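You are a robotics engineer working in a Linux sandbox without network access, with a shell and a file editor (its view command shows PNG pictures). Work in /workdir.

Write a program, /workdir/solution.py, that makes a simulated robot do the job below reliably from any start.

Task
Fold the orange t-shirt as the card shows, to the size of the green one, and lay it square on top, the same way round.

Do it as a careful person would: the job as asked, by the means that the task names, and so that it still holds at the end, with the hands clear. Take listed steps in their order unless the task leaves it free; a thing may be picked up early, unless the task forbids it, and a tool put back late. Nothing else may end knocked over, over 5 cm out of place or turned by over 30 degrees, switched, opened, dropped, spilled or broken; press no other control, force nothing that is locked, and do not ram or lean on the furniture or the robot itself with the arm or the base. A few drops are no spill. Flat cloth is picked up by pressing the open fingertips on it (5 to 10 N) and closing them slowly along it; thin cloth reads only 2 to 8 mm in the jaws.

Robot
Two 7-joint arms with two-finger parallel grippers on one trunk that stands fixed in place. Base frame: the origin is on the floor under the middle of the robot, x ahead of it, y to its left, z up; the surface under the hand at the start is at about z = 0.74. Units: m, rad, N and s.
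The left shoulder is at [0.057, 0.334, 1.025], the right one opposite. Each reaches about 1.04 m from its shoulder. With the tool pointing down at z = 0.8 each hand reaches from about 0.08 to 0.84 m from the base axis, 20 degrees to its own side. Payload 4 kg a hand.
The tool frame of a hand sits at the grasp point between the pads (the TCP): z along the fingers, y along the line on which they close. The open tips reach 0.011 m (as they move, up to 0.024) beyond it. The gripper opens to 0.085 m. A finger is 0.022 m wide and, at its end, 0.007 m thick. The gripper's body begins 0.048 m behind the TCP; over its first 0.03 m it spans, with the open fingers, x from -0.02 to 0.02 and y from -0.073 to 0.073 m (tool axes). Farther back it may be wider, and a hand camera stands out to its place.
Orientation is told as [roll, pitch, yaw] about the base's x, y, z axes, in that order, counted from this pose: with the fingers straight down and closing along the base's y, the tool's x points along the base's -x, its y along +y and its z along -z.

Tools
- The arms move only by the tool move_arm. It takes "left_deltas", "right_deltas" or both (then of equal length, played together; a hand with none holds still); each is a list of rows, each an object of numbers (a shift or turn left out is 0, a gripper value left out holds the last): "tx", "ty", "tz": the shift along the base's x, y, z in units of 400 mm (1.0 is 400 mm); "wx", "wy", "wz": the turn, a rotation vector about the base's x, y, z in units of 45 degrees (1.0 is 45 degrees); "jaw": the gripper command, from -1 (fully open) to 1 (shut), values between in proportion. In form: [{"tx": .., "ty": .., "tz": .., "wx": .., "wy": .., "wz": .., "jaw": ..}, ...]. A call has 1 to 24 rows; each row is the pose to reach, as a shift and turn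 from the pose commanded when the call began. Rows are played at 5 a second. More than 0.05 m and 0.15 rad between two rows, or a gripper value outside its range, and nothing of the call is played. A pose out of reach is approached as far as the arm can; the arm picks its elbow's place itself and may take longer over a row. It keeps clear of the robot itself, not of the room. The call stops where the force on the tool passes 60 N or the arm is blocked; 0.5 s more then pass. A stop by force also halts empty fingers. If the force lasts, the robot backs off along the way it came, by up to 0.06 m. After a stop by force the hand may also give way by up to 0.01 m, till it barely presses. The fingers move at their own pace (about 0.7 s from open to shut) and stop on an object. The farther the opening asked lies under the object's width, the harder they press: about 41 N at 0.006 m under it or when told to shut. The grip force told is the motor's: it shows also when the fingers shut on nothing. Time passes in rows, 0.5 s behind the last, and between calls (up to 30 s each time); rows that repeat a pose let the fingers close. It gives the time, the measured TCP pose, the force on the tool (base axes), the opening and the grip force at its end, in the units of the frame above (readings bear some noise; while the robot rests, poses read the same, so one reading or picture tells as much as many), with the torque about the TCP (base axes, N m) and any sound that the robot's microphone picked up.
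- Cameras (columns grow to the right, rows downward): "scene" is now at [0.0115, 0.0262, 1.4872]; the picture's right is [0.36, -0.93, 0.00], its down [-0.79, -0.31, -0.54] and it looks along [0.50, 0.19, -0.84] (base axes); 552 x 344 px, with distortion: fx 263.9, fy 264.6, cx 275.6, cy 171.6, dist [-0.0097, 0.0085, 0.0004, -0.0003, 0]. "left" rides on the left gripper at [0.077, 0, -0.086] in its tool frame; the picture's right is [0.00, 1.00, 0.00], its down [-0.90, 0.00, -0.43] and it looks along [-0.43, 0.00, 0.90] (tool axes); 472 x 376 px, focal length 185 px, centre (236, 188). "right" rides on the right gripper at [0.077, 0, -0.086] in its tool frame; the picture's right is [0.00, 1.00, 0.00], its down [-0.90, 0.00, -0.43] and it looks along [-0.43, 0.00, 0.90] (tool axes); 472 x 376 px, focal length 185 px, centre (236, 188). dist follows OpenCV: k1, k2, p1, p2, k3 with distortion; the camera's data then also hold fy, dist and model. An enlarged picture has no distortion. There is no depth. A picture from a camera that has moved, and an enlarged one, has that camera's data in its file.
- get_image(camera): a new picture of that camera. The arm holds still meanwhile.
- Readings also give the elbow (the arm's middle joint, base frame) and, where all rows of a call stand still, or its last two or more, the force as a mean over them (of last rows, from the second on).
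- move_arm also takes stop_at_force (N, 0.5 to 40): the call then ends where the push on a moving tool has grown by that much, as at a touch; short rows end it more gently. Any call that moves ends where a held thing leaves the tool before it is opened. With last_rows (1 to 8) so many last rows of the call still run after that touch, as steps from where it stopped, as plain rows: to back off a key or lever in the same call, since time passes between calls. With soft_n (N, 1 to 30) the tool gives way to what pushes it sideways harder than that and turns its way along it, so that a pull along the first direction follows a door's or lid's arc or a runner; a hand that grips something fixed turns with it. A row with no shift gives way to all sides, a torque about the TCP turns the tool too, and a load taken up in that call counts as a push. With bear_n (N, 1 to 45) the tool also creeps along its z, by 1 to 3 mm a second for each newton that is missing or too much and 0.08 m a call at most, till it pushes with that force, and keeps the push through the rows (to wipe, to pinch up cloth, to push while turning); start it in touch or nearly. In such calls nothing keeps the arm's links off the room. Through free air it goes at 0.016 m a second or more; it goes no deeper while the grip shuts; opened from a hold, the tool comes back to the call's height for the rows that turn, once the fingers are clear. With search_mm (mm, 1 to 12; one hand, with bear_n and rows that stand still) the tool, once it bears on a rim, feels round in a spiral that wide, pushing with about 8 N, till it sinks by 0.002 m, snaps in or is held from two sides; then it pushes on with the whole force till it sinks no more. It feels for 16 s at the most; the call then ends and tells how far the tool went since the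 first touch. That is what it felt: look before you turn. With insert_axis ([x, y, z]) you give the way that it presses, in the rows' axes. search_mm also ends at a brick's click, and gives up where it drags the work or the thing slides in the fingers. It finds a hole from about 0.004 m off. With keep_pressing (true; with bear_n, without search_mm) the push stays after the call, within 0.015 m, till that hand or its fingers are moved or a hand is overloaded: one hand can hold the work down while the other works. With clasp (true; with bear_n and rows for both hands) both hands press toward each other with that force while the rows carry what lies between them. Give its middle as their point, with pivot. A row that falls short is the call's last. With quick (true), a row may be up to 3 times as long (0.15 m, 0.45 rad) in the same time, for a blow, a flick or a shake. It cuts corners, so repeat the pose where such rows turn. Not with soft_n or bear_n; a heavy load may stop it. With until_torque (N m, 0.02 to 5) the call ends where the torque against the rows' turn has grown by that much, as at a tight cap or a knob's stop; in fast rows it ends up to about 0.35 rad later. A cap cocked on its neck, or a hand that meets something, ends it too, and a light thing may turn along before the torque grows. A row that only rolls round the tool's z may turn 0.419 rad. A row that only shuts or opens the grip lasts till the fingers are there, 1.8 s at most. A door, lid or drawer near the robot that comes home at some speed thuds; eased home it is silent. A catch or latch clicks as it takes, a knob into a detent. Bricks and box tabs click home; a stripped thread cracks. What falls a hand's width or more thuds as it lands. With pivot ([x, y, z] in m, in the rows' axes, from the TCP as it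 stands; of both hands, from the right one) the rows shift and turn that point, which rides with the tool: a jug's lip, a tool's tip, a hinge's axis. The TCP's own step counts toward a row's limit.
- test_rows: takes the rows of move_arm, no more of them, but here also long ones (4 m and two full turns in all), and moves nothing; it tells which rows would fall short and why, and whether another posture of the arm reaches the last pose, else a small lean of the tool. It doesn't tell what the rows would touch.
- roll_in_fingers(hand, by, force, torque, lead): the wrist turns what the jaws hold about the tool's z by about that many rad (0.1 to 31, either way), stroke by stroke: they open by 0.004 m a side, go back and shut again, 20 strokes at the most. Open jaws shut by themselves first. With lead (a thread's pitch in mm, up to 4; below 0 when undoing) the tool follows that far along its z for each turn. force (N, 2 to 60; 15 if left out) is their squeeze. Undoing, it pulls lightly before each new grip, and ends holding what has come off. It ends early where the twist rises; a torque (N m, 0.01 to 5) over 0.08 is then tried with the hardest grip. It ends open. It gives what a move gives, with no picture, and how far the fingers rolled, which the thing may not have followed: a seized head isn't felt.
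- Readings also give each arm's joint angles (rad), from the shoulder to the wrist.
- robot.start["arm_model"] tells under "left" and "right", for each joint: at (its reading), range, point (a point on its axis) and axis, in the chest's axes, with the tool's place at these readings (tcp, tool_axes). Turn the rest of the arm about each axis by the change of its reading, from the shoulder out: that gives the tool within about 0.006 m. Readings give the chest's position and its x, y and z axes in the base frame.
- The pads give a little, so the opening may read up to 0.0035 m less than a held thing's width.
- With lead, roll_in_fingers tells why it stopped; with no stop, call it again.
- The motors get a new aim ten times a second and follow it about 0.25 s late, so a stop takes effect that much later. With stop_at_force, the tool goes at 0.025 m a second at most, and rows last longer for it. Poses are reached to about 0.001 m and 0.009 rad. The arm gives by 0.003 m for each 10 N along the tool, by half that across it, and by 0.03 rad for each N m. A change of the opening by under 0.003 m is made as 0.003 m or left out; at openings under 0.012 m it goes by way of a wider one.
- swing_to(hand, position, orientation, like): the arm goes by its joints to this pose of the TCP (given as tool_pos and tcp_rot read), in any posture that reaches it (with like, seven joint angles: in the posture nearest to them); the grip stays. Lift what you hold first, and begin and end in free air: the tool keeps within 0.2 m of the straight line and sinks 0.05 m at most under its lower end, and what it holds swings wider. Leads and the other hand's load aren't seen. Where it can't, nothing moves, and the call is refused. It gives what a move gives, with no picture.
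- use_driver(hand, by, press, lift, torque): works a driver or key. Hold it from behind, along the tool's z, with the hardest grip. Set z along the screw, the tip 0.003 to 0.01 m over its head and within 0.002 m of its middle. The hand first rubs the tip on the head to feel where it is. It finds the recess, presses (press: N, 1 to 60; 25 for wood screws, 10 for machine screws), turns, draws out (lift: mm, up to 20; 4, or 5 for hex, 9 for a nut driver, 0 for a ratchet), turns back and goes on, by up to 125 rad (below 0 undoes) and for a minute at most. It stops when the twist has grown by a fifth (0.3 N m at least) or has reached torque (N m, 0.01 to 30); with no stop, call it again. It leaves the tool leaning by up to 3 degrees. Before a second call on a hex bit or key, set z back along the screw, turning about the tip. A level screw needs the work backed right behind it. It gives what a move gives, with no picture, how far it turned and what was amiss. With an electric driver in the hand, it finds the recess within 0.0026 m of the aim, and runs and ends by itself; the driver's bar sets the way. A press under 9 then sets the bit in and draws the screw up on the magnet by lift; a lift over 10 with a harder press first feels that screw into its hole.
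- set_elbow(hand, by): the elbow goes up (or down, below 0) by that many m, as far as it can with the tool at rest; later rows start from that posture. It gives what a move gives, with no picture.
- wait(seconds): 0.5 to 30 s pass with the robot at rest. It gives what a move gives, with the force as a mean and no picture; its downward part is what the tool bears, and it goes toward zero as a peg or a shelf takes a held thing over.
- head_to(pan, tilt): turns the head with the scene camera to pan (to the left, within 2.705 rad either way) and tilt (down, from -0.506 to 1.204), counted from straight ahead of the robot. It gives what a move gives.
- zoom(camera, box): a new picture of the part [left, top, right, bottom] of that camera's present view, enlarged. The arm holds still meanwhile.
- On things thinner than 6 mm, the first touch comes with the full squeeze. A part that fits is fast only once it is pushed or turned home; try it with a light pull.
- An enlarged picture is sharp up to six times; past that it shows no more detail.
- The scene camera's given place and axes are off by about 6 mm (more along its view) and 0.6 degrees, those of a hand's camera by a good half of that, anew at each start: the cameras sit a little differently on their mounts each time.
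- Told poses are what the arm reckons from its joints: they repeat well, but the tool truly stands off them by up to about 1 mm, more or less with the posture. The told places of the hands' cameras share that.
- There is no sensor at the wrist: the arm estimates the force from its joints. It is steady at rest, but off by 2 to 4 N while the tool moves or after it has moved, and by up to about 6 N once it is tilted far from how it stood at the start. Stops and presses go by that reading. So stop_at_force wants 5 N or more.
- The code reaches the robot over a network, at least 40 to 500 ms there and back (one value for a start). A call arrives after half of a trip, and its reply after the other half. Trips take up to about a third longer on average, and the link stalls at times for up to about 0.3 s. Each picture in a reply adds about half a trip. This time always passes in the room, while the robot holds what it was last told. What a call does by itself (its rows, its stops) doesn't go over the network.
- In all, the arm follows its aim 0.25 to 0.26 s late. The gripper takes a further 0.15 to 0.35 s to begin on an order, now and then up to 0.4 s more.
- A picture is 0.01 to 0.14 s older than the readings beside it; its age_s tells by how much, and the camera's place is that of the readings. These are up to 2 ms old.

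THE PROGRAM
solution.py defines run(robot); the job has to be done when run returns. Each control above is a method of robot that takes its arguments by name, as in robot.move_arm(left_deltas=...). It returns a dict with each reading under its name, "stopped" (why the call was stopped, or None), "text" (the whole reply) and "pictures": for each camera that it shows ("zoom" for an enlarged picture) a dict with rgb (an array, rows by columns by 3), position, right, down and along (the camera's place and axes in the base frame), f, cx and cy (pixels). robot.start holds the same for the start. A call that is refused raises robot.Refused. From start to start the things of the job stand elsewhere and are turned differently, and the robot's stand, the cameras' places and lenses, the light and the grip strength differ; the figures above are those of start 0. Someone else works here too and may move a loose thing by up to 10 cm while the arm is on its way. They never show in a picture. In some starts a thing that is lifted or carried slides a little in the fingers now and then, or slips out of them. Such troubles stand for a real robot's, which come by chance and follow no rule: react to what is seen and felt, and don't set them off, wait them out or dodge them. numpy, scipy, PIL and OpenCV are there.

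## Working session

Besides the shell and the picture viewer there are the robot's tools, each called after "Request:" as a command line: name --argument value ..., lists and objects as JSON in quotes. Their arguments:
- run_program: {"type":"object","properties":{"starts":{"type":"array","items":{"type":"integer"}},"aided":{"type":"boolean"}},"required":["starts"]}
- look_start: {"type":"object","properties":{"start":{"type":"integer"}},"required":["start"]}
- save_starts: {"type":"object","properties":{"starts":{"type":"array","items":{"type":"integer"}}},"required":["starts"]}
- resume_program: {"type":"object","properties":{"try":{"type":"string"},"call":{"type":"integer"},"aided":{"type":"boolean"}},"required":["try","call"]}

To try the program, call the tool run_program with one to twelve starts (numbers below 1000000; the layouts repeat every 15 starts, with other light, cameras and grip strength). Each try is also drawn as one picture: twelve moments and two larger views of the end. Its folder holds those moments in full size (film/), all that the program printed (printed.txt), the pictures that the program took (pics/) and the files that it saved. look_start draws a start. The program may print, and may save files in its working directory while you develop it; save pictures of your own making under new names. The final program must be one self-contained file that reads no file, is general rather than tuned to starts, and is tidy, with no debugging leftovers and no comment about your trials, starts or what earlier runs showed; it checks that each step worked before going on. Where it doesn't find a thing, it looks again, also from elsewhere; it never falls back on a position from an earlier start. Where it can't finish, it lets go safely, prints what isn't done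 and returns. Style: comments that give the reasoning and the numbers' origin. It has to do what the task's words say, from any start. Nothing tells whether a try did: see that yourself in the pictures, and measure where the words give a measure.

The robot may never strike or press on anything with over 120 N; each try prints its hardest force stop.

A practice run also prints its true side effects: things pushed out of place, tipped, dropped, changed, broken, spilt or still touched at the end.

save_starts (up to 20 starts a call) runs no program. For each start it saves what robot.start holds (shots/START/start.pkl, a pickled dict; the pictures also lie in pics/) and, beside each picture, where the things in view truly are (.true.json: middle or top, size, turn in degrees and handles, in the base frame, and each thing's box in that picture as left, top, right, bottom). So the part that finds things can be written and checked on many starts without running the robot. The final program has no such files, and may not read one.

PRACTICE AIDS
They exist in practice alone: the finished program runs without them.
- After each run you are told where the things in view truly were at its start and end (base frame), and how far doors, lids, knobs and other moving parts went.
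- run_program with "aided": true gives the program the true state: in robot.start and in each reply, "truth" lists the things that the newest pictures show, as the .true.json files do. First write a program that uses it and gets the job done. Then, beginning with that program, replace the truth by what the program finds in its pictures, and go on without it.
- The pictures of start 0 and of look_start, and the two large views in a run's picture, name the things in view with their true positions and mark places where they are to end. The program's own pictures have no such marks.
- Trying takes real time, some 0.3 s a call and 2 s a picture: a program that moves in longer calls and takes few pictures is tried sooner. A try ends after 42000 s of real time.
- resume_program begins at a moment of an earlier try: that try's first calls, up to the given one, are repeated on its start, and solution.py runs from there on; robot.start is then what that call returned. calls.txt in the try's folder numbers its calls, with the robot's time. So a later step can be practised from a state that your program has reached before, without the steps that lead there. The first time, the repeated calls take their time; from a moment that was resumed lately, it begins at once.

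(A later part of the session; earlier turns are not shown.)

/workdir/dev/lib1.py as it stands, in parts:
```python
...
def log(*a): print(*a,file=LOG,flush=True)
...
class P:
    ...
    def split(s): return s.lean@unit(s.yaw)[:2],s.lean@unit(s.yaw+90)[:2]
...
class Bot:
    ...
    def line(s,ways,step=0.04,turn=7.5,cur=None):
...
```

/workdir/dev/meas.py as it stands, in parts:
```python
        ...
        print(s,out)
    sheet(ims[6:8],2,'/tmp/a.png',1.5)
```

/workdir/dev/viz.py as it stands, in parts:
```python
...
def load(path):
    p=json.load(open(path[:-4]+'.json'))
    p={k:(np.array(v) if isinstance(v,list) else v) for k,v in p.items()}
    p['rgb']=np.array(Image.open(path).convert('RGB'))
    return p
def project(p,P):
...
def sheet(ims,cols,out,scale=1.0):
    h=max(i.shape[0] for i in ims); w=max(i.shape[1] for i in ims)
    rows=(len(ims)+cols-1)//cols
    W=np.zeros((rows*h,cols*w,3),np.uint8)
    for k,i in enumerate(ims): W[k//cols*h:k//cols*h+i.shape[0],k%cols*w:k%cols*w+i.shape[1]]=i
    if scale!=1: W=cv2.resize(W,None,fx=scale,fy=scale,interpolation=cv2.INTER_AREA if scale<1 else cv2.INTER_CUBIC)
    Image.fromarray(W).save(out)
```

View /tmp/a1.png

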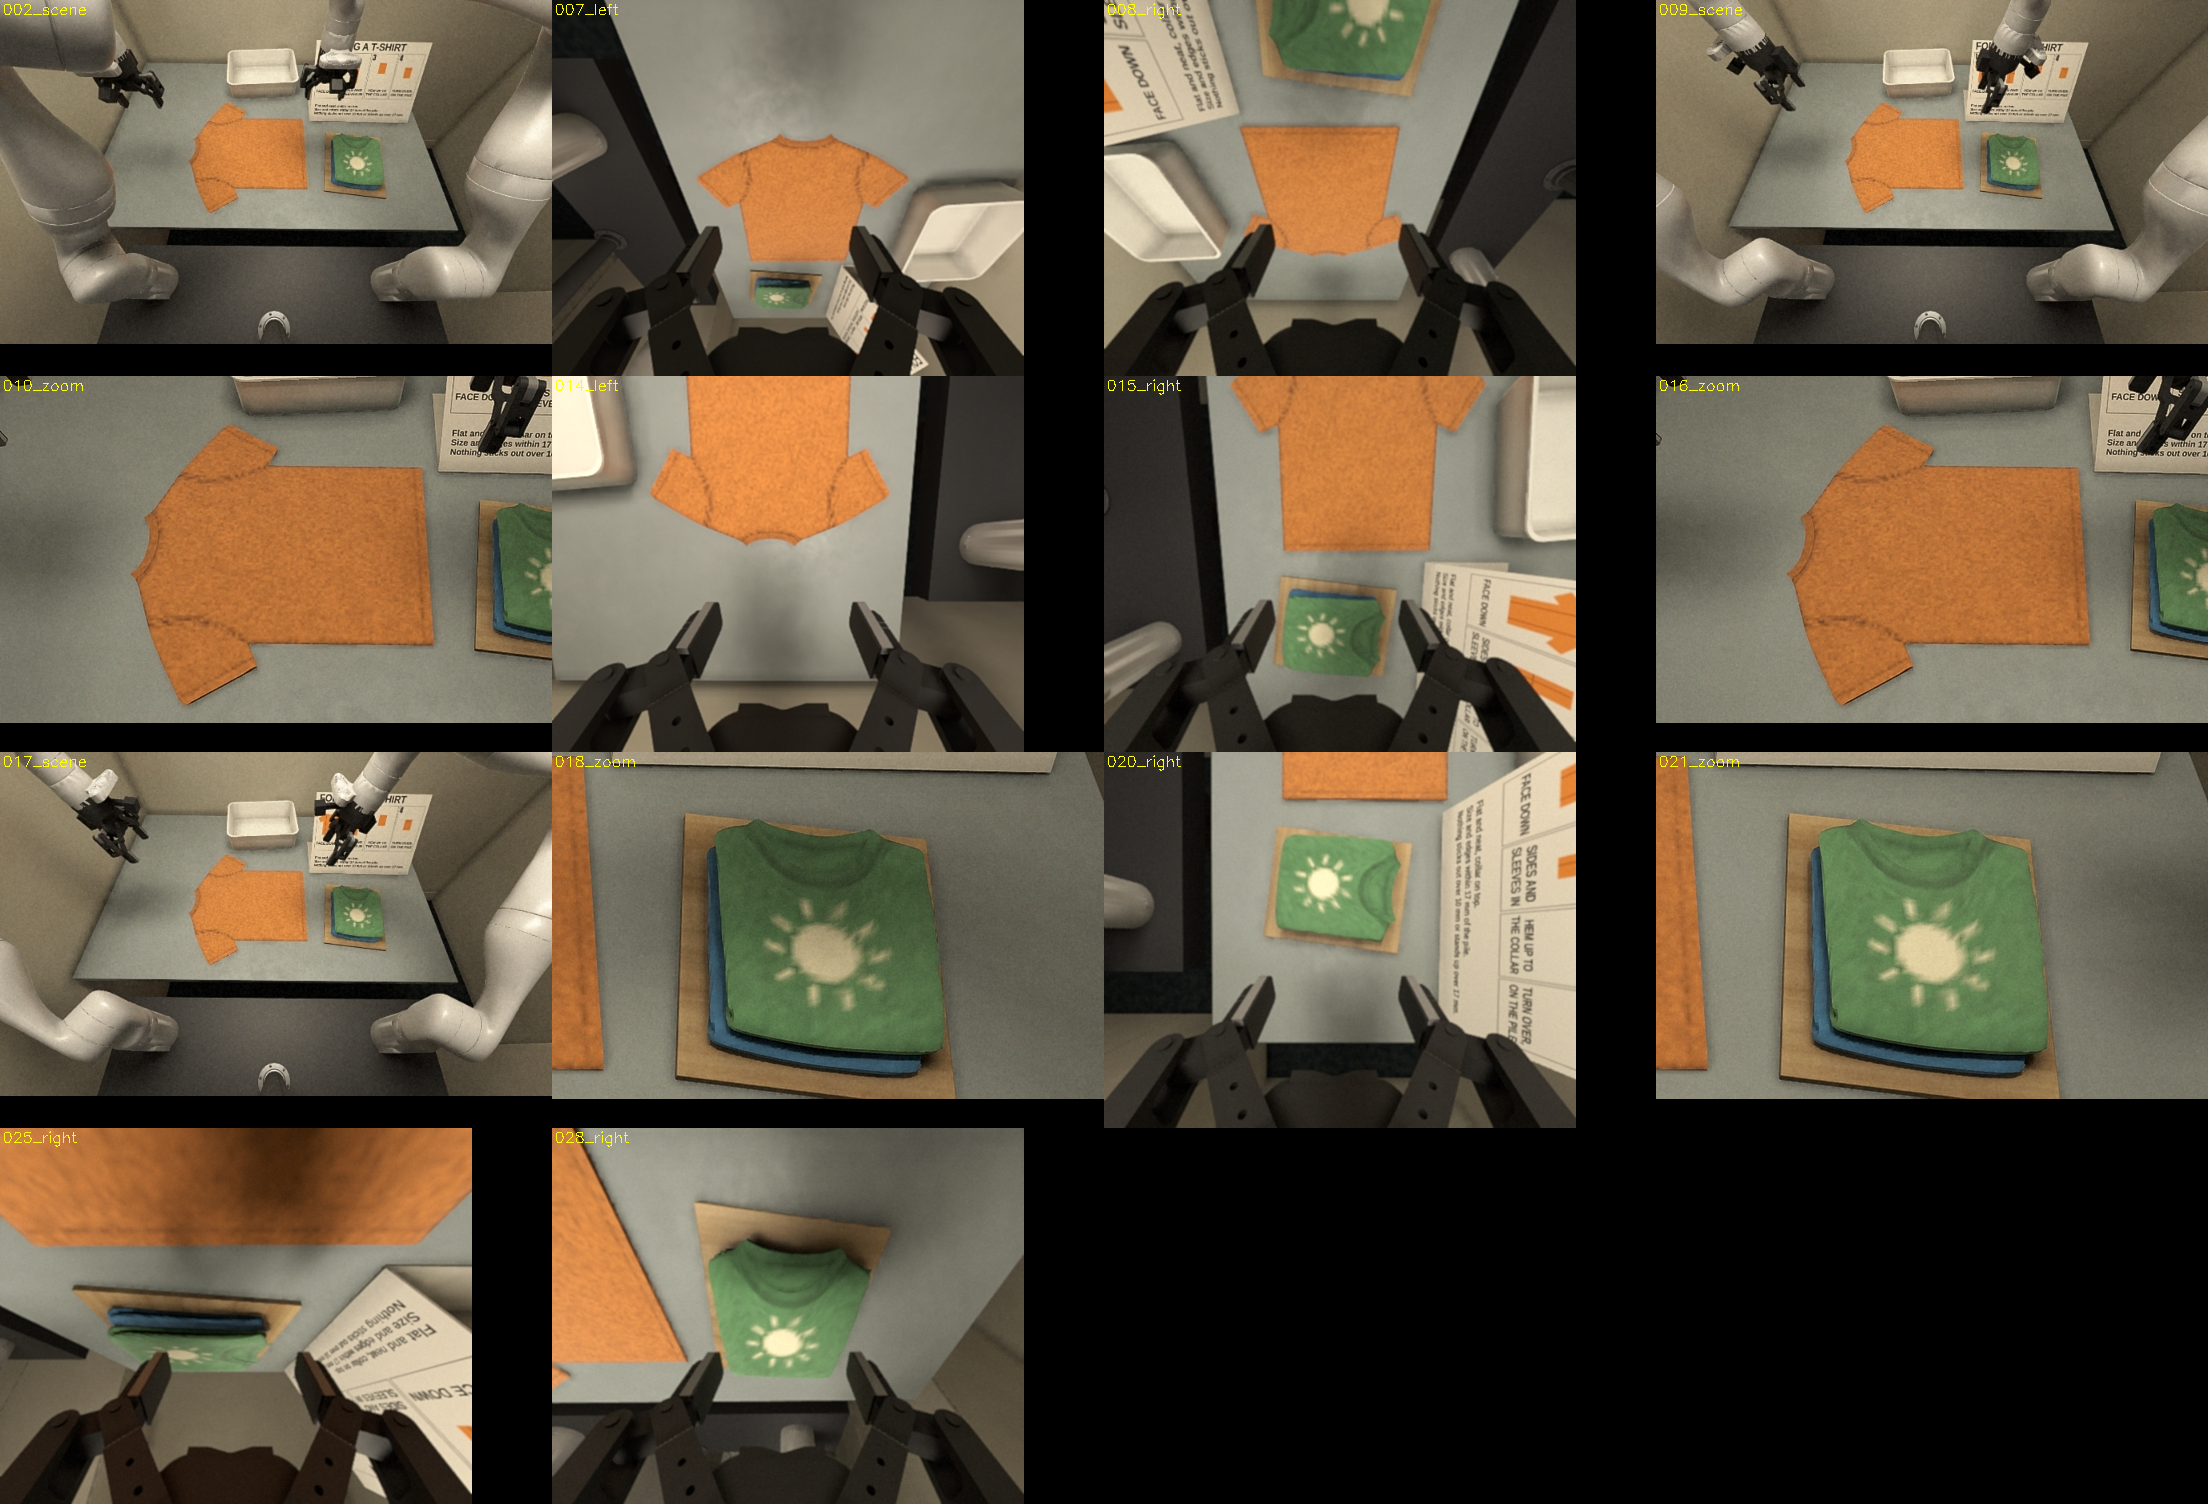

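```bash
cd /workdir/dev; cat > col.py <<'E'
from viz import *
import sys
# colour of known places in many pictures
rows={}
def samp(p,P,r=2):
    uv=project(p,np.array(P)); u,v=uv.astype(int); H,W=p['rgb'].shape[:2]
    if not(r<u<W-r and r<v<H-r): return None
    return np.median(p['rgb'][v-r:v+r+1,u-r:u+r+1].reshape(-1,3),0)
for d in sorted(glob.glob('../shots/*')):
    for cam in ('scene','left','right'):
        f=f'{d}/pics/000_{cam}.png'
        if not os.path.exists(f): continue
        p=load(f); im=p['rgb'].astype(float)+1
        im=cv2.GaussianBlur(im,(0,0),1)
        a=np.log(im[...,0]/im[...,1]); b=np.log(im[...,2]/im[...,1]); br=im.mean(-1)>45
        rows.setdefault(cam,[]).append((a[br],b[br]))
out=[]
for cam,v in rows.items():
    a=np.concatenate([x[0] for x in v]); b=np.concatenate([x[1] for x in v])
    H,_,_=np.histogram2d(b,a,bins=400,range=[[-1.4,0.6],[-1,1]])
    im=cv2.applyColorMap((np.log1p(H)/np.log1p(H.max())*255).astype(np.uint8),cv2.COLORMAP_TURBO)[...,::-1].copy()
    for x in np.arange(-1,1,0.2): cv2.putText(im,'%.1f'%x,(int((x+1)*200),395),0,0.35,(255,255,255)); cv2.line(im,(int((x+1)*200),0),(int((x+1)*200),400),(90,90,90))
    for y in np.arange(-1.4,0.6,0.2): cv2.putText(im,'%.1f'%y,(0,int((y+1.4)*200)),0,0.35,(255,255,255)); cv2.line(im,(0,int((y+1.4)*200)),(400,int((y+1.4)*200)),(90,90,90))
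    out.append(im)
# final pictures, balanced on the table
for pat in ('../runs/007_start*/pics/0[78]*_zoom.png','../runs/008_start*/pics/01[678]*_zoom.png','../runs/008_start*/pics/*_right.png'):
    A=[];B=[]
    for f in glob.glob(pat):
        im=cv2.GaussianBlur(np.array(Image.open(f).convert('RGB')).astype(float)+1,(0,0),1)
        a=np.log(im[...,0]/im[...,1]); b=np.log(im[...,2]/im[...,1]); br=im.mean(-1)>45
        g=br&(np.hypot(a,b)<0.3)
        A.append(a[br]-np.median(a[g])); B.append(b[br]-np.median(b[g]))
    H,_,_=np.histogram2d(np.concatenate(B),np.concatenate(A),bins=400,range=[[-1.4,0.6],[-1,1]])
    im=cv2.applyColorMap((np.log1p(H)/np.log1p(H.max())*255).astype(np.uint8),cv2.COLORMAP_TURBO)[...,::-1].copy()
    for x in np.arange(-1,1,0.2): cv2.putText(im,'%.1f'%x,(int((x+1)*200),395),0,0.35,(255,255,255)); cv2.line(im,(int((x+1)*200),0),(int((x+1)*200),400),(90,90,90))
    for y in np.arange(-1.4,0.6,0.2): cv2.putText(im,'%.1f'%y,(0,int((y+1.4)*200)),0,0.35,(255,255,255)); cv2.line(im,(0,int((y+1.4)*200)),(400,int((y+1.4)*200)),(90,90,90))
    out.append(im)
sheet(out,3,'/tmp/a.png',1.3)
E
python3 col.py
```

```text
(no output)
```

View /tmp/a.png

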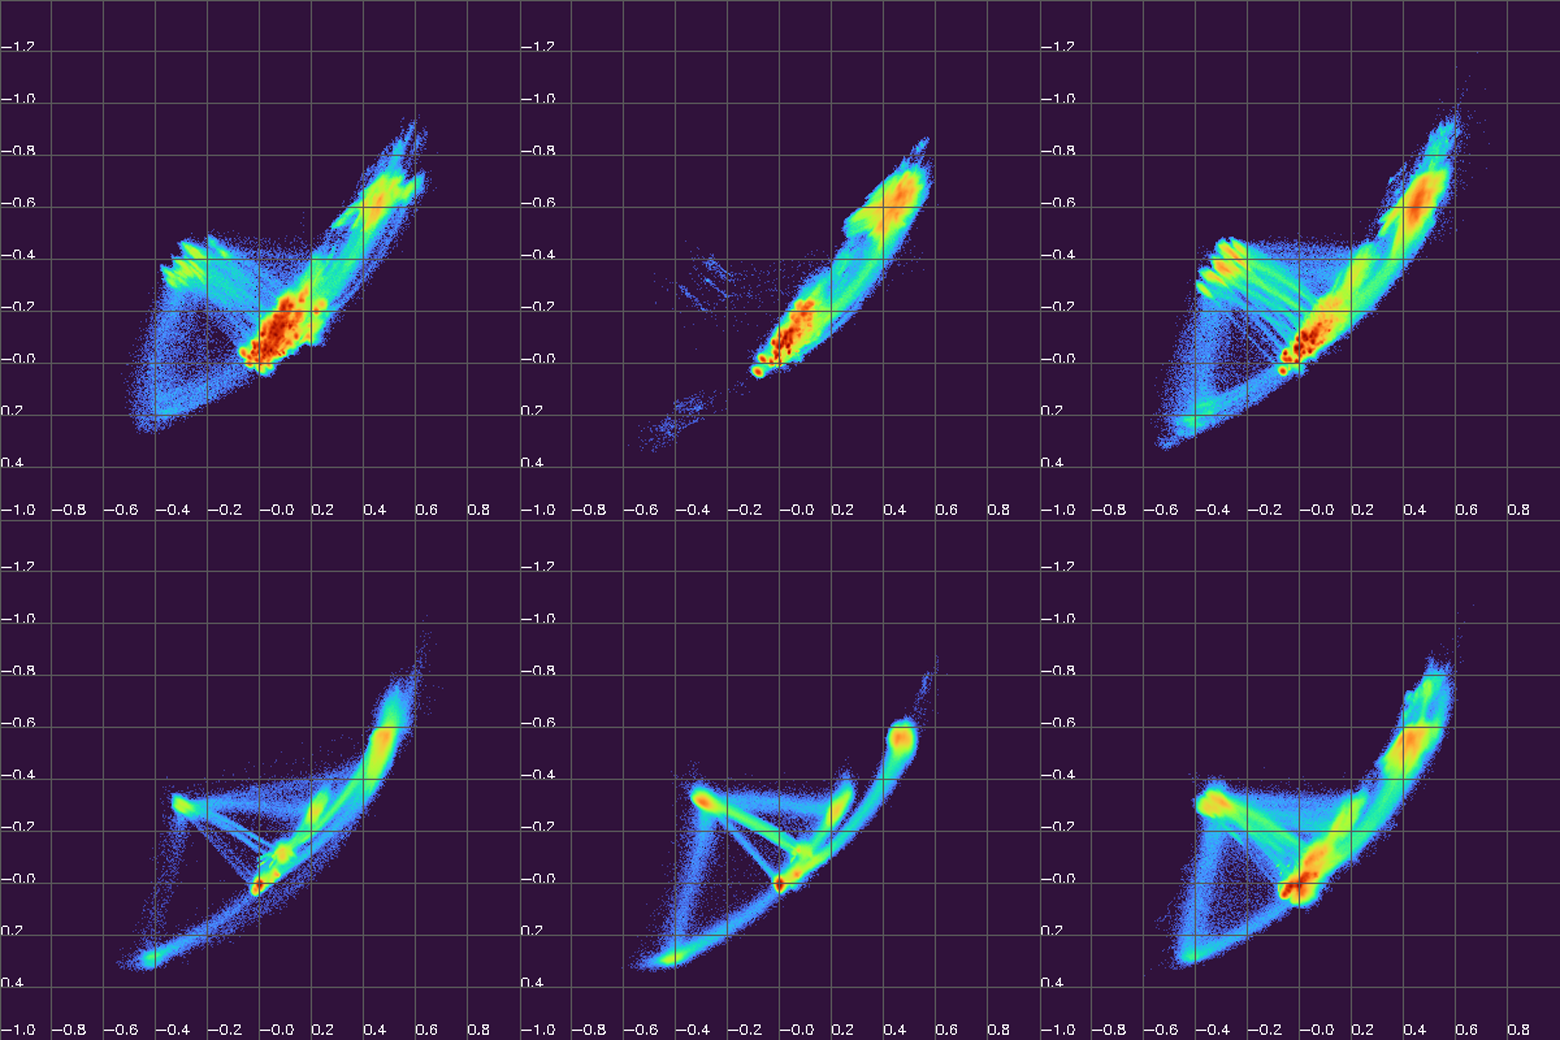

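```bash
cd /workdir/dev; cat > vis.py <<'E'
import cv2
import numpy as np
from scipy.optimize import least_squares
from scipy.spatial import cKDTree
from scipy.spatial.transform import Rotation
TABLE=0.74
def unit(deg): return np.array([np.cos(np.radians(deg)),np.sin(np.radians(deg)),0])
def heading(v): return np.degrees(np.arctan2(v[1],v[0]))
def wrap(deg,period=360): return (deg+period/2)%period-period/2
class View:
    def __init__(self,picture,fix=np.zeros(6)):
        self.picture=picture
        told=np.array([picture['right'],picture['down'],picture['along']])
        self.axes=Rotation.from_rotvec(fix[:3]).as_matrix()@told
        self.place=picture['position']+fix[3:]@told
    def rays(self,points): return (points-self.place)@self.axes.T
    def hit(self,rays,z):
        way=rays@self.axes
        return self.place+way*((z-self.place[2])/way[...,2:])
    def pixels(self,points):
        p=self.picture; ray=self.rays(points)
        depth=np.maximum(ray[...,2],1e-3); x,y=ray[...,0]/depth,ray[...,1]/depth
        return np.stack([p['cx']+p['f']*x,p['cy']+p.get('fy',p['f'])*y],-1)
    def from_above(self,middle,half,z,step=0.001):
        offsets=np.arange(-half,half,step)
        x,y=np.meshgrid(middle[0]+offsets,middle[1]+offsets)
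        grid=np.stack([x,y,np.full_like(x,z)],-1)
        where=(self.pixels(grid)-0.5).astype(np.float32)
        return cv2.remap(self.picture['rgb'].astype(np.float32)+1,where,None,cv2.INTER_LINEAR),grid
    def outline(self,colour,middle,half,z):
        rgb,grid=self.from_above(middle,half,z)
        rgb=cv2.GaussianBlur(rgb,(0,0),1)+1
        tint=np.log(rgb[...,[0,2]]/rgb[...,1:2]); light=rgb.mean(-1)
        grey=(np.linalg.norm(tint,axis=-1)<0.3)&(light>45)
        if not grey.any(): return None
        red,blue=np.moveaxis(tint-np.median(tint[grey],axis=0),-1,0)
        mask=(red>0.3) if colour=='orange' else (red<-0.14)&(blue<-0.1)
        mask=cv2.morphologyEx((mask&(light>25)).astype(np.uint8),cv2.MORPH_OPEN,np.ones((3,3)))
        rims=cv2.findContours(mask,cv2.RETR_EXTERNAL,cv2.CHAIN_APPROX_NONE)[0]
        if not rims: return None
        rim=max(rims,key=cv2.contourArea)
        if cv2.contourArea(rim)<5000: return None
        col,row=rim[:,0].T
        dark=cv2.erode(light,np.ones((11,11)))<0.3*np.median(light[grey])
        return Outline(grid[row,col],~dark[row,col])
class Outline:
    def __init__(self,points,clear):
        self.points=points; self.clear=clear
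        along=np.roll(points,-6,0)-np.roll(points,6,0)
        self.along=along/(np.linalg.norm(along,axis=1,keepdims=True)+1e-9)
        m=cv2.moments(points[:,:2].astype(np.float32)*1000)
        self.area=m['m00']*1e-6
        self.middle=np.array([m['m10']/m['m00']/1000,m['m01']/m['m00']/1000,points[0,2]])
SPREAD={'scene':[0.006]*3+[0.0035,0.0035,0.006],'left':[0.0035]*3+[0.002,0.002,0.0035],'right':[0.0035]*3+[0.002,0.002,0.0035]}
def calibrate(shots,middle,z=0.743,w=1.0,bias=0.001):
    names=list(SPREAD); seen=[]
    for name,picture in shots:
        view=View(picture); rim=view.outline('orange',middle,0.36,z)
        if rim is None: continue
        every=1 if name=='scene' else 8
        seen.append((names.index(name),picture,view.rays(rim.points[rim.clear][::every]),np.cross(rim.along[rim.clear][::every],[0,0,1])))
    spread=np.array([SPREAD[n]+[bias] for n in names])
    def placed(x):
        fix=x.reshape(3,7)*spread
        return [View(p,fix[i,:6]).hit(rays,z)+out*fix[i,6] for i,p,rays,out in seen]
    x=np.zeros(21); normals=np.concatenate([s[3] for s in seen[1:]])
    for gate in (0.04,0.02,0.008,0.004,0.003):
        ref,*rest=placed(x); rest=np.concatenate(rest)
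        gap,near=cKDTree(np.c_[ref,0.02*seen[0][3]]).query(np.c_[rest,0.02*normals]); gap=np.linalg.norm(ref[near]-rest,axis=1)
        use=gap<gate
        def misfit(x):
            ref,*rest=placed(x)
            return np.r_[np.sum((np.concatenate(rest)-ref[near])*normals,1)[use]/(0.002*w),x]
        x=least_squares(misfit,x).x
    fix=x.reshape(3,7)*spread
    return dict(zip(names,fix[:,:6])),use.mean(),np.sqrt(np.mean(gap[use]**2)),x
class Frame:
    def __init__(self,origin,deg):
        self.origin=np.array([origin[0],origin[1],0.]); self.deg=deg; self.u=unit(deg); self.v=unit(deg+90)
    def at(self,u,v,z=0): return self.origin+u*self.u+v*self.v+[0,0,z]
    def uv(self,points): return (points-self.origin)@self.u,(points-self.origin)@self.v
def square_to(rim,about):
    angles=np.degrees(np.arctan2(rim.along[:,1],rim.along[:,0]))
    deg=max(np.arange(about-45,about+45),key=lambda d:np.sum(np.abs(wrap(angles-d,90))<4))
    def sharp(d):
        total=0
        for c in Frame(rim.middle,d).uv(rim.points):
            h=np.histogram(c,np.arange(-0.4,0.4,0.0005))[0].astype(np.float32)
            total+=np.sum(cv2.GaussianBlur(h[None],(0,0),3)**2)
        return total
    return max(deg+np.arange(-5,5,0.1),key=sharp)
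E
cat > tcal.py <<'E'
from vis import *
from viz import load
import glob,json,time,sys
def pics(d): 
    out={}
    for f in sorted(glob.glob(d+'/pics/*.png')):
        n=f.split('/')[-1][:-4]
        if not n.startswith('000'): out.setdefault(n[4:],[]).append(f)
    return out
def flatframe(rim):
    d=square_to(rim,90)
    d=max((d,d+180),key=lambda d:(lambda u:np.sum(u<u.min()+0.008))(Frame(rim.middle,d).uv(rim.points)[0]))
    F=Frame(rim.middle,d); u,v=F.uv(rim.points); u0=np.median(u[u<u.min()+0.008]); m=(u>u0+0.02)&(u<u0+0.2)
    hi,lo=np.median(v[m&(v>0)]),np.median(v[m&(v<0)])
    return Frame(F.at(u0,(hi+lo)/2),d),hi-lo
if __name__=='__main__':
  FIX={}
  for w,bias in ((1,0.001),(2,0.001),(0.5,0.001),(1,0.0001)):
    E=[]
    for s in (0,1,2,3,4,5,6,7,8,12,13):
        d=f'../runs/008_start{s}'; P=pics(d); T=json.load(open(d+'/truth.json')); o=T['orange t-shirt']; oc=np.array(o['own_corners']); hem=oc[:2].mean(0); hd=heading(np.array(o['neck'])-hem)
        shots=[('scene',load(P['zoom'][1]))]+[(h,load(P[h][i])) for h in ('left','right') for i in (0,1)]
        t=time.time(); fix,frac,rms,x=calibrate(shots,o['centre'],w=w,bias=bias); t=time.time()-t
        res=[]
        for fx in (np.zeros(6),fix['scene']):
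            rim=View(shots[0][1],fx).outline('orange',o['centre'],0.36,0.743); F,W=flatframe(rim); u,v=F.uv(rim.points)
            res+=[*(F.origin-hem)[:2]*1e3,wrap(F.deg-hd),W*1e3,u.max()*1e3,v.max()*1e3,v.min()*1e3]
        E.append(res)
        if w==1 and bias==0.001: print(s,np.round(res,1).tolist(),'%.2f %.1fmm %.1fs'%(frac,rms*1e3,t),np.round(x[[6,13,20]],1),np.round(np.abs(x).max(),1)); FIX[s]=fix
    E=np.array(E); print(w,bias,'mean',np.round(E.mean(0),1),'\n      sd',np.round(E.std(0),1))
  import pickle; pickle.dump(FIX,open('fix.pkl','wb'))
E
python3 tcal.py; grep -l dist ../shots/*/pics/000_left.json ../shots/*/pics/000_right.json | wc -l; grep -h -o '"dist": [^]]*' ../shots/*/pics/000_scene.json | sort | uniq -c
```

```text
0 [5.2, 4.8, 0.4, 334.6, 452.1, 260.2, -263.1, 0.9, 0.8, 0.3, 330.5, 447.9, 256.6, -259.6] 0.98 0.9mm 0.4s [ 0.7 -0.5 -0.3] 1.6
1 [0.5, -9.5, -0.4, 331.3, 450.2, 260.6, -258.3, 0.6, -1.0, -0.1, 329.3, 447.2, 258.5, -256.2] 0.98 0.9mm 0.3s [ 0.5 -0.  -0.4] 2.6
2 [-10.9, -11.8, -0.5, 324.9, 442.8, 255.7, -252.6, 1.0, -3.8, -0.6, 327.0, 445.9, 256.3, -253.9] 0.60 1.0mm 0.3s [4.5 6.4 3.4] 6.4
3 [-14.5, -0.7, -0.5, 321.5, 439.9, 252.2, -250.2, -2.1, -0.1, -0.1, 328.0, 446.9, 256.9, -255.1] 0.98 0.9mm 0.3s [ 0.2  0.2 -0.4] 2.3
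4 [13.5, 12.0, -0.4, 335.2, 451.0, 260.2, -265.3, 0.7, -1.0, 0.1, 332.1, 450.3, 258.3, -260.0] 0.99 0.9mm 0.3s [ 0.5 -0.5 -0.1] 3.7
5 [-2.4, 6.9, 0.8, 331.4, 449.6, 258.3, -260.8, 0.1, -0.5, 0.2, 329.4, 448.4, 256.3, -258.7] 0.98 0.9mm 0.3s [ 0.7 -0.5 -0.2] 1.7
6 [-7.7, -7.9, -0.2, 330.6, 449.3, 257.9, -259.3, -0.5, -0.7, 0.0, 331.2, 450.4, 258.0, -259.7] 0.99 0.9mm 0.3s [ 0.6 -0.6 -0. ] 2.4
7 [1.8, 0.3, -0.7, 329.4, 446.2, 255.8, -260.3, 0.9, -0.0, 0.4, 331.9, 450.5, 258.4, -260.6] 0.98 1.0mm 0.3s [ 0.8 -0.2 -0.6] 3.2
8 [3.0, -6.2, -0.4, 336.1, 452.3, 261.2, -265.3, 0.8, -0.1, 0.3, 330.7, 449.0, 258.1, -259.7] 0.99 1.0mm 0.3s [ 0.5 -0.4 -0.1] 2.8
12 [-10.2, -10.6, -0.1, 326.2, 442.9, 253.9, -256.0, 0.8, 0.8, 0.4, 330.7, 448.4, 256.9, -259.5] 0.98 1.0mm 0.3s [ 0.3 -0.8  0.5] 1.9
13 [-5.8, 8.0, 0.0, 327.0, 443.1, 254.1, -256.9, -1.4, 1.2, 0.0, 329.8, 447.9, 256.6, -257.4] 0.99 0.9mm 0.3s [ 0.6 -0.9  0.2] 2.4
1 0.001 mean [-2.500e+00 -1.300e+00 -2.000e-01  3.298e+02  4.472e+02  2.573e+02
 -2.589e+02  2.000e-01 -4.000e-01  1.000e-01  3.300e+02  4.484e+02
  2.574e+02 -2.582e+02] 
      sd [7.9 8.  0.4 4.4 4.2 3.  4.6 1.  1.3 0.3 1.5 1.4 0.9 2.1]
2 0.001 mean [-2.500e+00 -1.300e+00 -2.000e-01  3.298e+02  4.472e+02  2.573e+02
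 -2.589e+02  1.000e-01 -3.000e-01  1.000e-01  3.305e+02  4.483e+02
  2.577e+02 -2.589e+02] 
      sd [7.9 8.  0.4 4.4 4.2 3.  4.6 0.9 1.  0.2 1.3 1.4 0.7 2. ]
0.5 0.001 mean [-2.500e+00 -1.300e+00 -2.000e-01  3.298e+02  4.472e+02  2.573e+02
 -2.589e+02  2.000e-01 -1.000e-01  1.000e-01  3.295e+02  4.484e+02
  2.571e+02 -2.580e+02] 
      sd [7.9 8.  0.4 4.4 4.2 3.  4.6 0.9 1.2 0.3 1.4 1.4 0.8 1.9]
1 0.0001 mean [-2.500e+00 -1.300e+00 -2.000e-01  3.298e+02  4.472e+02  2.573e+02
 -2.589e+02  0.000e+00  3.000e-01  1.000e-01  3.293e+02  4.472e+02
  2.568e+02 -2.577e+02] 
      sd [7.9 8.  0.4 4.4 4.2 3.  4.6 1.  1.1 0.2 1.1 1.1 0.9 1.4]
0
     26 "dist": [-0.0097, 0.0085, 0.0004, -0.0003, 0
```

```bash
cd /workdir/dev; cat > t2.py <<'E'
from tcal import *
from viz import sheet
d='../runs/008_start2'; P=pics(d); T=json.load(open(d+'/truth.json')); o=T['orange t-shirt']
shots=[('scene',load(P['zoom'][1]))]+[(h,load(P[h][i])) for h in ('left','right') for i in (0,1)]
ims=[]
for n,p in shots:
    v=View(p); rgb,grid=v.from_above(o['centre'],0.36,0.743); r=v.outline('orange',o['centre'],0.36,0.743); im=np.clip(rgb,0,255).astype(np.uint8)
    for q,c in zip(r.points,r.clear): 
        a=((q-grid[0,0])[:2]*1000).round().astype(int); im[a[1],a[0]]=(0,255,255) if c else (255,0,255)
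    ims.append(im)
sheet(ims,3,'/tmp/a.png',0.75)
E
python3 t2.py
```

```text
(no output)
```

View /tmp/a.png

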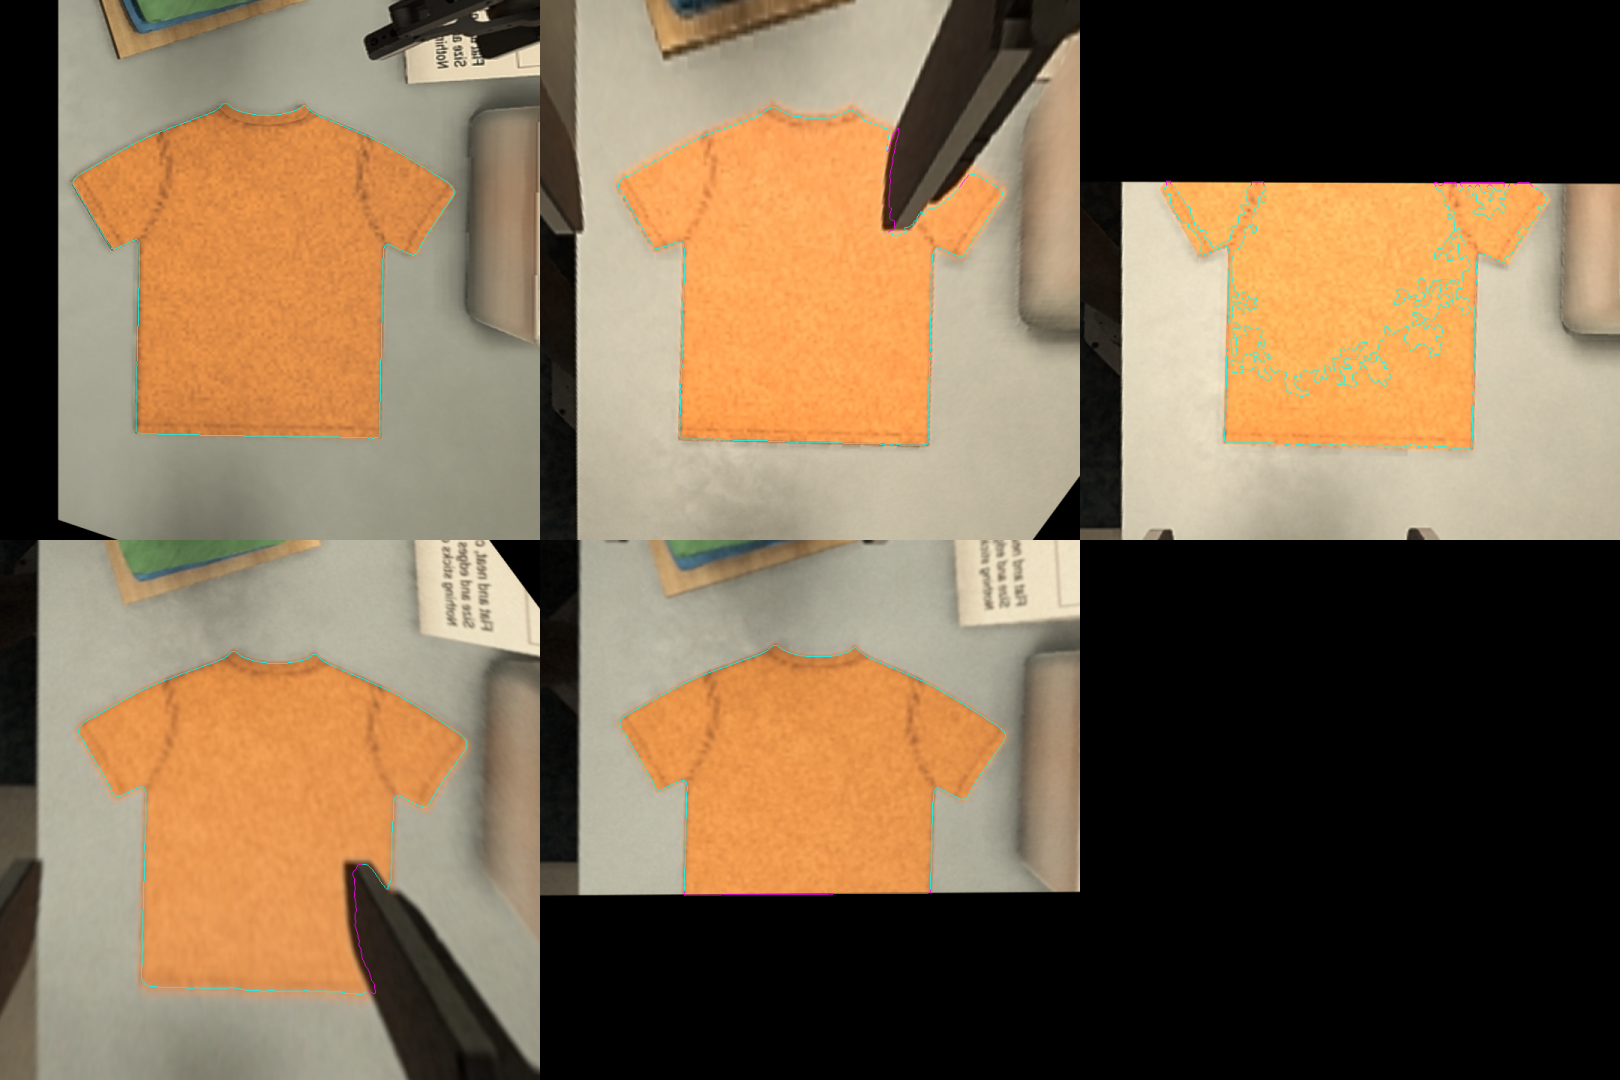

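```bash
cd /workdir/dev; python3 - <<'E'
s=open('vis.py').read()
a=s.index("    def outline("); b=s.index("class Outline")
s=s[:a]+'''    def outline(self,colour,middle,half,z):
        rgb,grid=self.from_above(middle,half,z)
        rgb=cv2.GaussianBlur(rgb,(0,0),1)+1
        light=rgb.mean(-1)
        grey=(np.ptp(rgb,axis=-1)<0.3*light)&(light>45)
        if not grey.any(): return None
        rgb/=np.median(rgb[grey]/light[grey,None],axis=0)
        weights,least=COLOURS[colour]
        score=rgb@weights/(rgb.sum(-1)+60)
        if np.sum(score>least)<3000: return None
        full=np.median(score[score>least])
        core=cv2.morphologyEx((score>0.75*full).astype(np.uint8),cv2.MORPH_OPEN,np.ones((5,5)))
        mask=cv2.dilate(core,np.ones((GROW,GROW)))&(score>0.45*full)
        rims=cv2.findContours(mask,cv2.RETR_EXTERNAL,cv2.CHAIN_APPROX_NONE)[0]
        rim=max(rims,key=cv2.contourArea,default=None)
        if rim is None or cv2.contourArea(rim)<3000: return None
        col,row=rim[:,0].T
        dark=cv2.erode(light,np.ones((11,11)))<0.3*np.median(light[grey])
        return Outline(grid[row,col],~dark[row,col])
GROW=7
COLOURS={'orange':(np.array([1,0,-1.]),0.2),'green':(np.array([-0.5,1,-0.5]),0.06)}
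'''+s[b:]
s=s.replace("for gate in (0.04,0.02,0.008,0.004,0.003)","for gate in (0.04,0.03,0.015,0.008,0.005,0.004)")
s+='''
def top_height(a,b,middle):
    def likeness(z):
        ims=[]
        for v in (a,b):
            g=v.from_above(middle,0.07,z,0.002)[0][...,2]; ims.append(cv2.GaussianBlur(g,(0,0),1.5).ravel())
        return np.corrcoef(ims)[0,1]
    z=max(np.arange(TABLE,TABLE+0.12,0.001),key=likeness)
    return z,likeness(z)
def pile_frame(rim):
    d=square_to(rim,0); best=None
    for k in range(4):
        u,v=Frame(rim.middle,d+90*k).uv(rim.points); m=np.abs(v)<0.6*v.max()
        e=u[m&(u>0)]; rough=np.ptp(e)
        if best is None or rough>best[0]: best=(rough,d+90*k)
    F=Frame(rim.middle,wrap(best[1])); u,v=F.uv(rim.points); m=np.abs(u)<0.07
    hi,lo=np.median(v[m&(v>0)]),np.median(v[m&(v<0)]); u0=np.median(u[(np.abs(v)<0.06)&(u<0)])
    return Frame(F.at(u0,(hi+lo)/2),F.deg),u.max()-u0,hi-lo
'''
open('vis.py','w').write(s)
t=open('tcal.py').read()
t=t.replace("((1,0.001),(2,0.001),(0.5,0.001),(1,0.0001))","((1,0.001),(1,0.00001),(2,0.00001))").replace("if w==1 and bias==0.001:","if w==1 and bias<0.001:").replace("np.round(E.mean(0),1)","np.round(E.mean(0)[7:],1)").replace("np.round(E.std(0),1)","np.round(E.std(0)[7:],1)").replace("np.round(res,1)","np.round(res[7:],1)")
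open('tcal.py','w').write(t)
E
python3 tcal.py; cat > tpile.py <<'E'
from tcal import *
import pickle
FIX=pickle.load(open('fix.pkl','rb')); E=[]
for s,fix in FIX.items():
    d=f'../runs/008_start{s}'; P=pics(d); g=json.load(open(d+'/truth.json'))['folded green t-shirt']; C=np.array(g['centre']); T=Frame(C,g['yaw']+90)
    sc=View(load(P['zoom'][3]),fix['scene']); hd=View(load(P['right'][2]),fix['right'])
    z,c=top_height(sc,hd,C); res=[z*1e3,c]
    for v,dz in ((sc,0.006),(hd,0.006)):
        F,L,W=pile_frame(v.outline('green',C,0.2,z-dz)); u,vv=T.uv(F.at(L/2,0)); res+=[u*1e3,vv*1e3,wrap(F.deg-T.deg),L*1e3,W*1e3]
    print(s,np.round(res,1).tolist()); E.append(res)
np.set_printoptions(suppress=True,linewidth=150); print(np.round(np.mean(E,0),1)); print(np.round(np.std(E,0),1))
E
python3 tpile.py
```

```text
1 0.001 mean [-1.000e-01 -5.000e-01  1.000e-01  3.316e+02  4.498e+02  2.587e+02
 -2.595e+02] 
      sd [0.9 0.7 0.2 1.2 1.3 0.8 1.7]
0 [0.5, 1.0, 0.2, 330.5, 447.5, 257.8, -259.2] 0.99 1.0mm 0.6s [ 0.1 -0.  -0.1] 1.9
1 [0.5, -0.8, -0.0, 329.9, 447.2, 258.1, -257.5] 0.98 1.0mm 0.6s [ 0.1 -0.  -0. ] 2.5
2 [0.3, 0.2, -0.3, 331.6, 449.7, 260.3, -258.0] 0.98 1.0mm 0.6s [-0.  0.  0.] 1.9
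3 [-2.3, 0.7, -0.0, 329.1, 447.5, 257.6, -256.4] 0.98 1.1mm 0.5s [-0.  0. -0.] 2.2
4 [0.7, -1.3, 0.2, 332.7, 450.8, 258.8, -261.5] 1.00 0.9mm 0.6s [ 0. -0. -0.] 3.4
5 [-0.1, -0.5, 0.2, 330.1, 448.4, 257.0, -259.0] 0.99 1.0mm 0.6s [ 0.1 -0.  -0. ] 1.7
6 [-0.4, -0.7, 0.1, 331.5, 450.4, 258.5, -260.8] 0.98 0.9mm 0.6s [ 0.1 -0.  -0. ] 2.6
7 [0.6, 0.5, 0.4, 331.1, 450.0, 258.1, -259.9] 0.97 1.0mm 0.6s [ 0.1 -0.  -0. ] 3.2
8 [0.7, -0.3, 0.3, 331.2, 449.2, 258.0, -259.8] 0.99 0.9mm 0.6s [ 0.1 -0.  -0. ] 2.8
12 [0.6, -0.5, 0.4, 332.1, 450.6, 258.5, -260.9] 1.00 1.0mm 0.6s [ 0. -0. -0.] 2.2
13 [-1.3, 0.5, 0.1, 330.1, 448.7, 257.1, -258.9] 0.99 0.9mm 0.6s [ 0.1 -0.  -0. ] 2.0
1 1e-05 mean [-0.000e+00 -1.000e-01  1.000e-01  3.309e+02  4.491e+02  2.582e+02
 -2.593e+02] 
      sd [0.9 0.7 0.2 1.  1.3 0.9 1.5]
2 1e-05 mean [-1.000e-01 -1.000e-01  1.000e-01  3.312e+02  4.489e+02  2.584e+02
 -2.593e+02] 
      sd [0.9 0.6 0.2 1.1 1.2 0.9 1.5]
0 [786.0, 1.0, 1.6, -4.2, 1.1, 221.9, 178.0, 0.0, 1.6, -1.6, 220.2, 180.0]
1 [782.0, 1.0, -0.6, 0.5, 2.5, 224.2, 174.9, -0.9, 3.1, -1.0, 221.1, 180.8]
2 [782.0, 1.0, -2.2, -0.8, 2.4, 225.4, 175.9, -1.1, 2.5, -1.2, 223.1, 182.2]
3 [780.0, 1.0, 1.6, -2.5, 1.2, 221.8, 176.6, 0.7, 4.5, -0.6, 221.6, 181.5]
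4 [787.0, 1.0, 0.3, -2.3, 2.6, 225.8, 176.9, 0.8, 1.2, -1.3, 221.7, 180.7]
5 [786.0, 1.0, -0.8, -2.3, 2.1, 223.7, 176.6, -1.4, 1.6, -1.2, 219.3, 179.4]
6 [786.0, 1.0, -0.6, -3.4, 2.4, 224.5, 177.3, -0.7, 1.7, -1.1, 220.8, 180.6]
7 [788.0, 1.0, 0.8, -1.4, 2.8, 223.7, 176.4, 0.2, 2.0, -0.9, 219.9, 179.4]
8 [787.0, 1.0, 0.3, -5.2, 1.3, 222.3, 177.7, -0.7, 0.7, -1.3, 219.7, 180.0]
12 [788.0, 1.0, -0.4, -4.5, 2.3, 222.7, 177.8, -0.7, 1.3, -0.6, 219.8, 179.9]
13 [786.0, 1.0, -1.3, -1.3, 2.6, 224.8, 176.6, -0.8, 1.7, -1.1, 220.0, 179.9]
[785.3   1.   -0.1  -2.5   2.1 223.7 176.8  -0.4   2.   -1.1 220.7 180.4]
[2.6 0.  1.1 1.6 0.6 1.3 0.9 0.7 1.  0.3 1.1 0.8]
```

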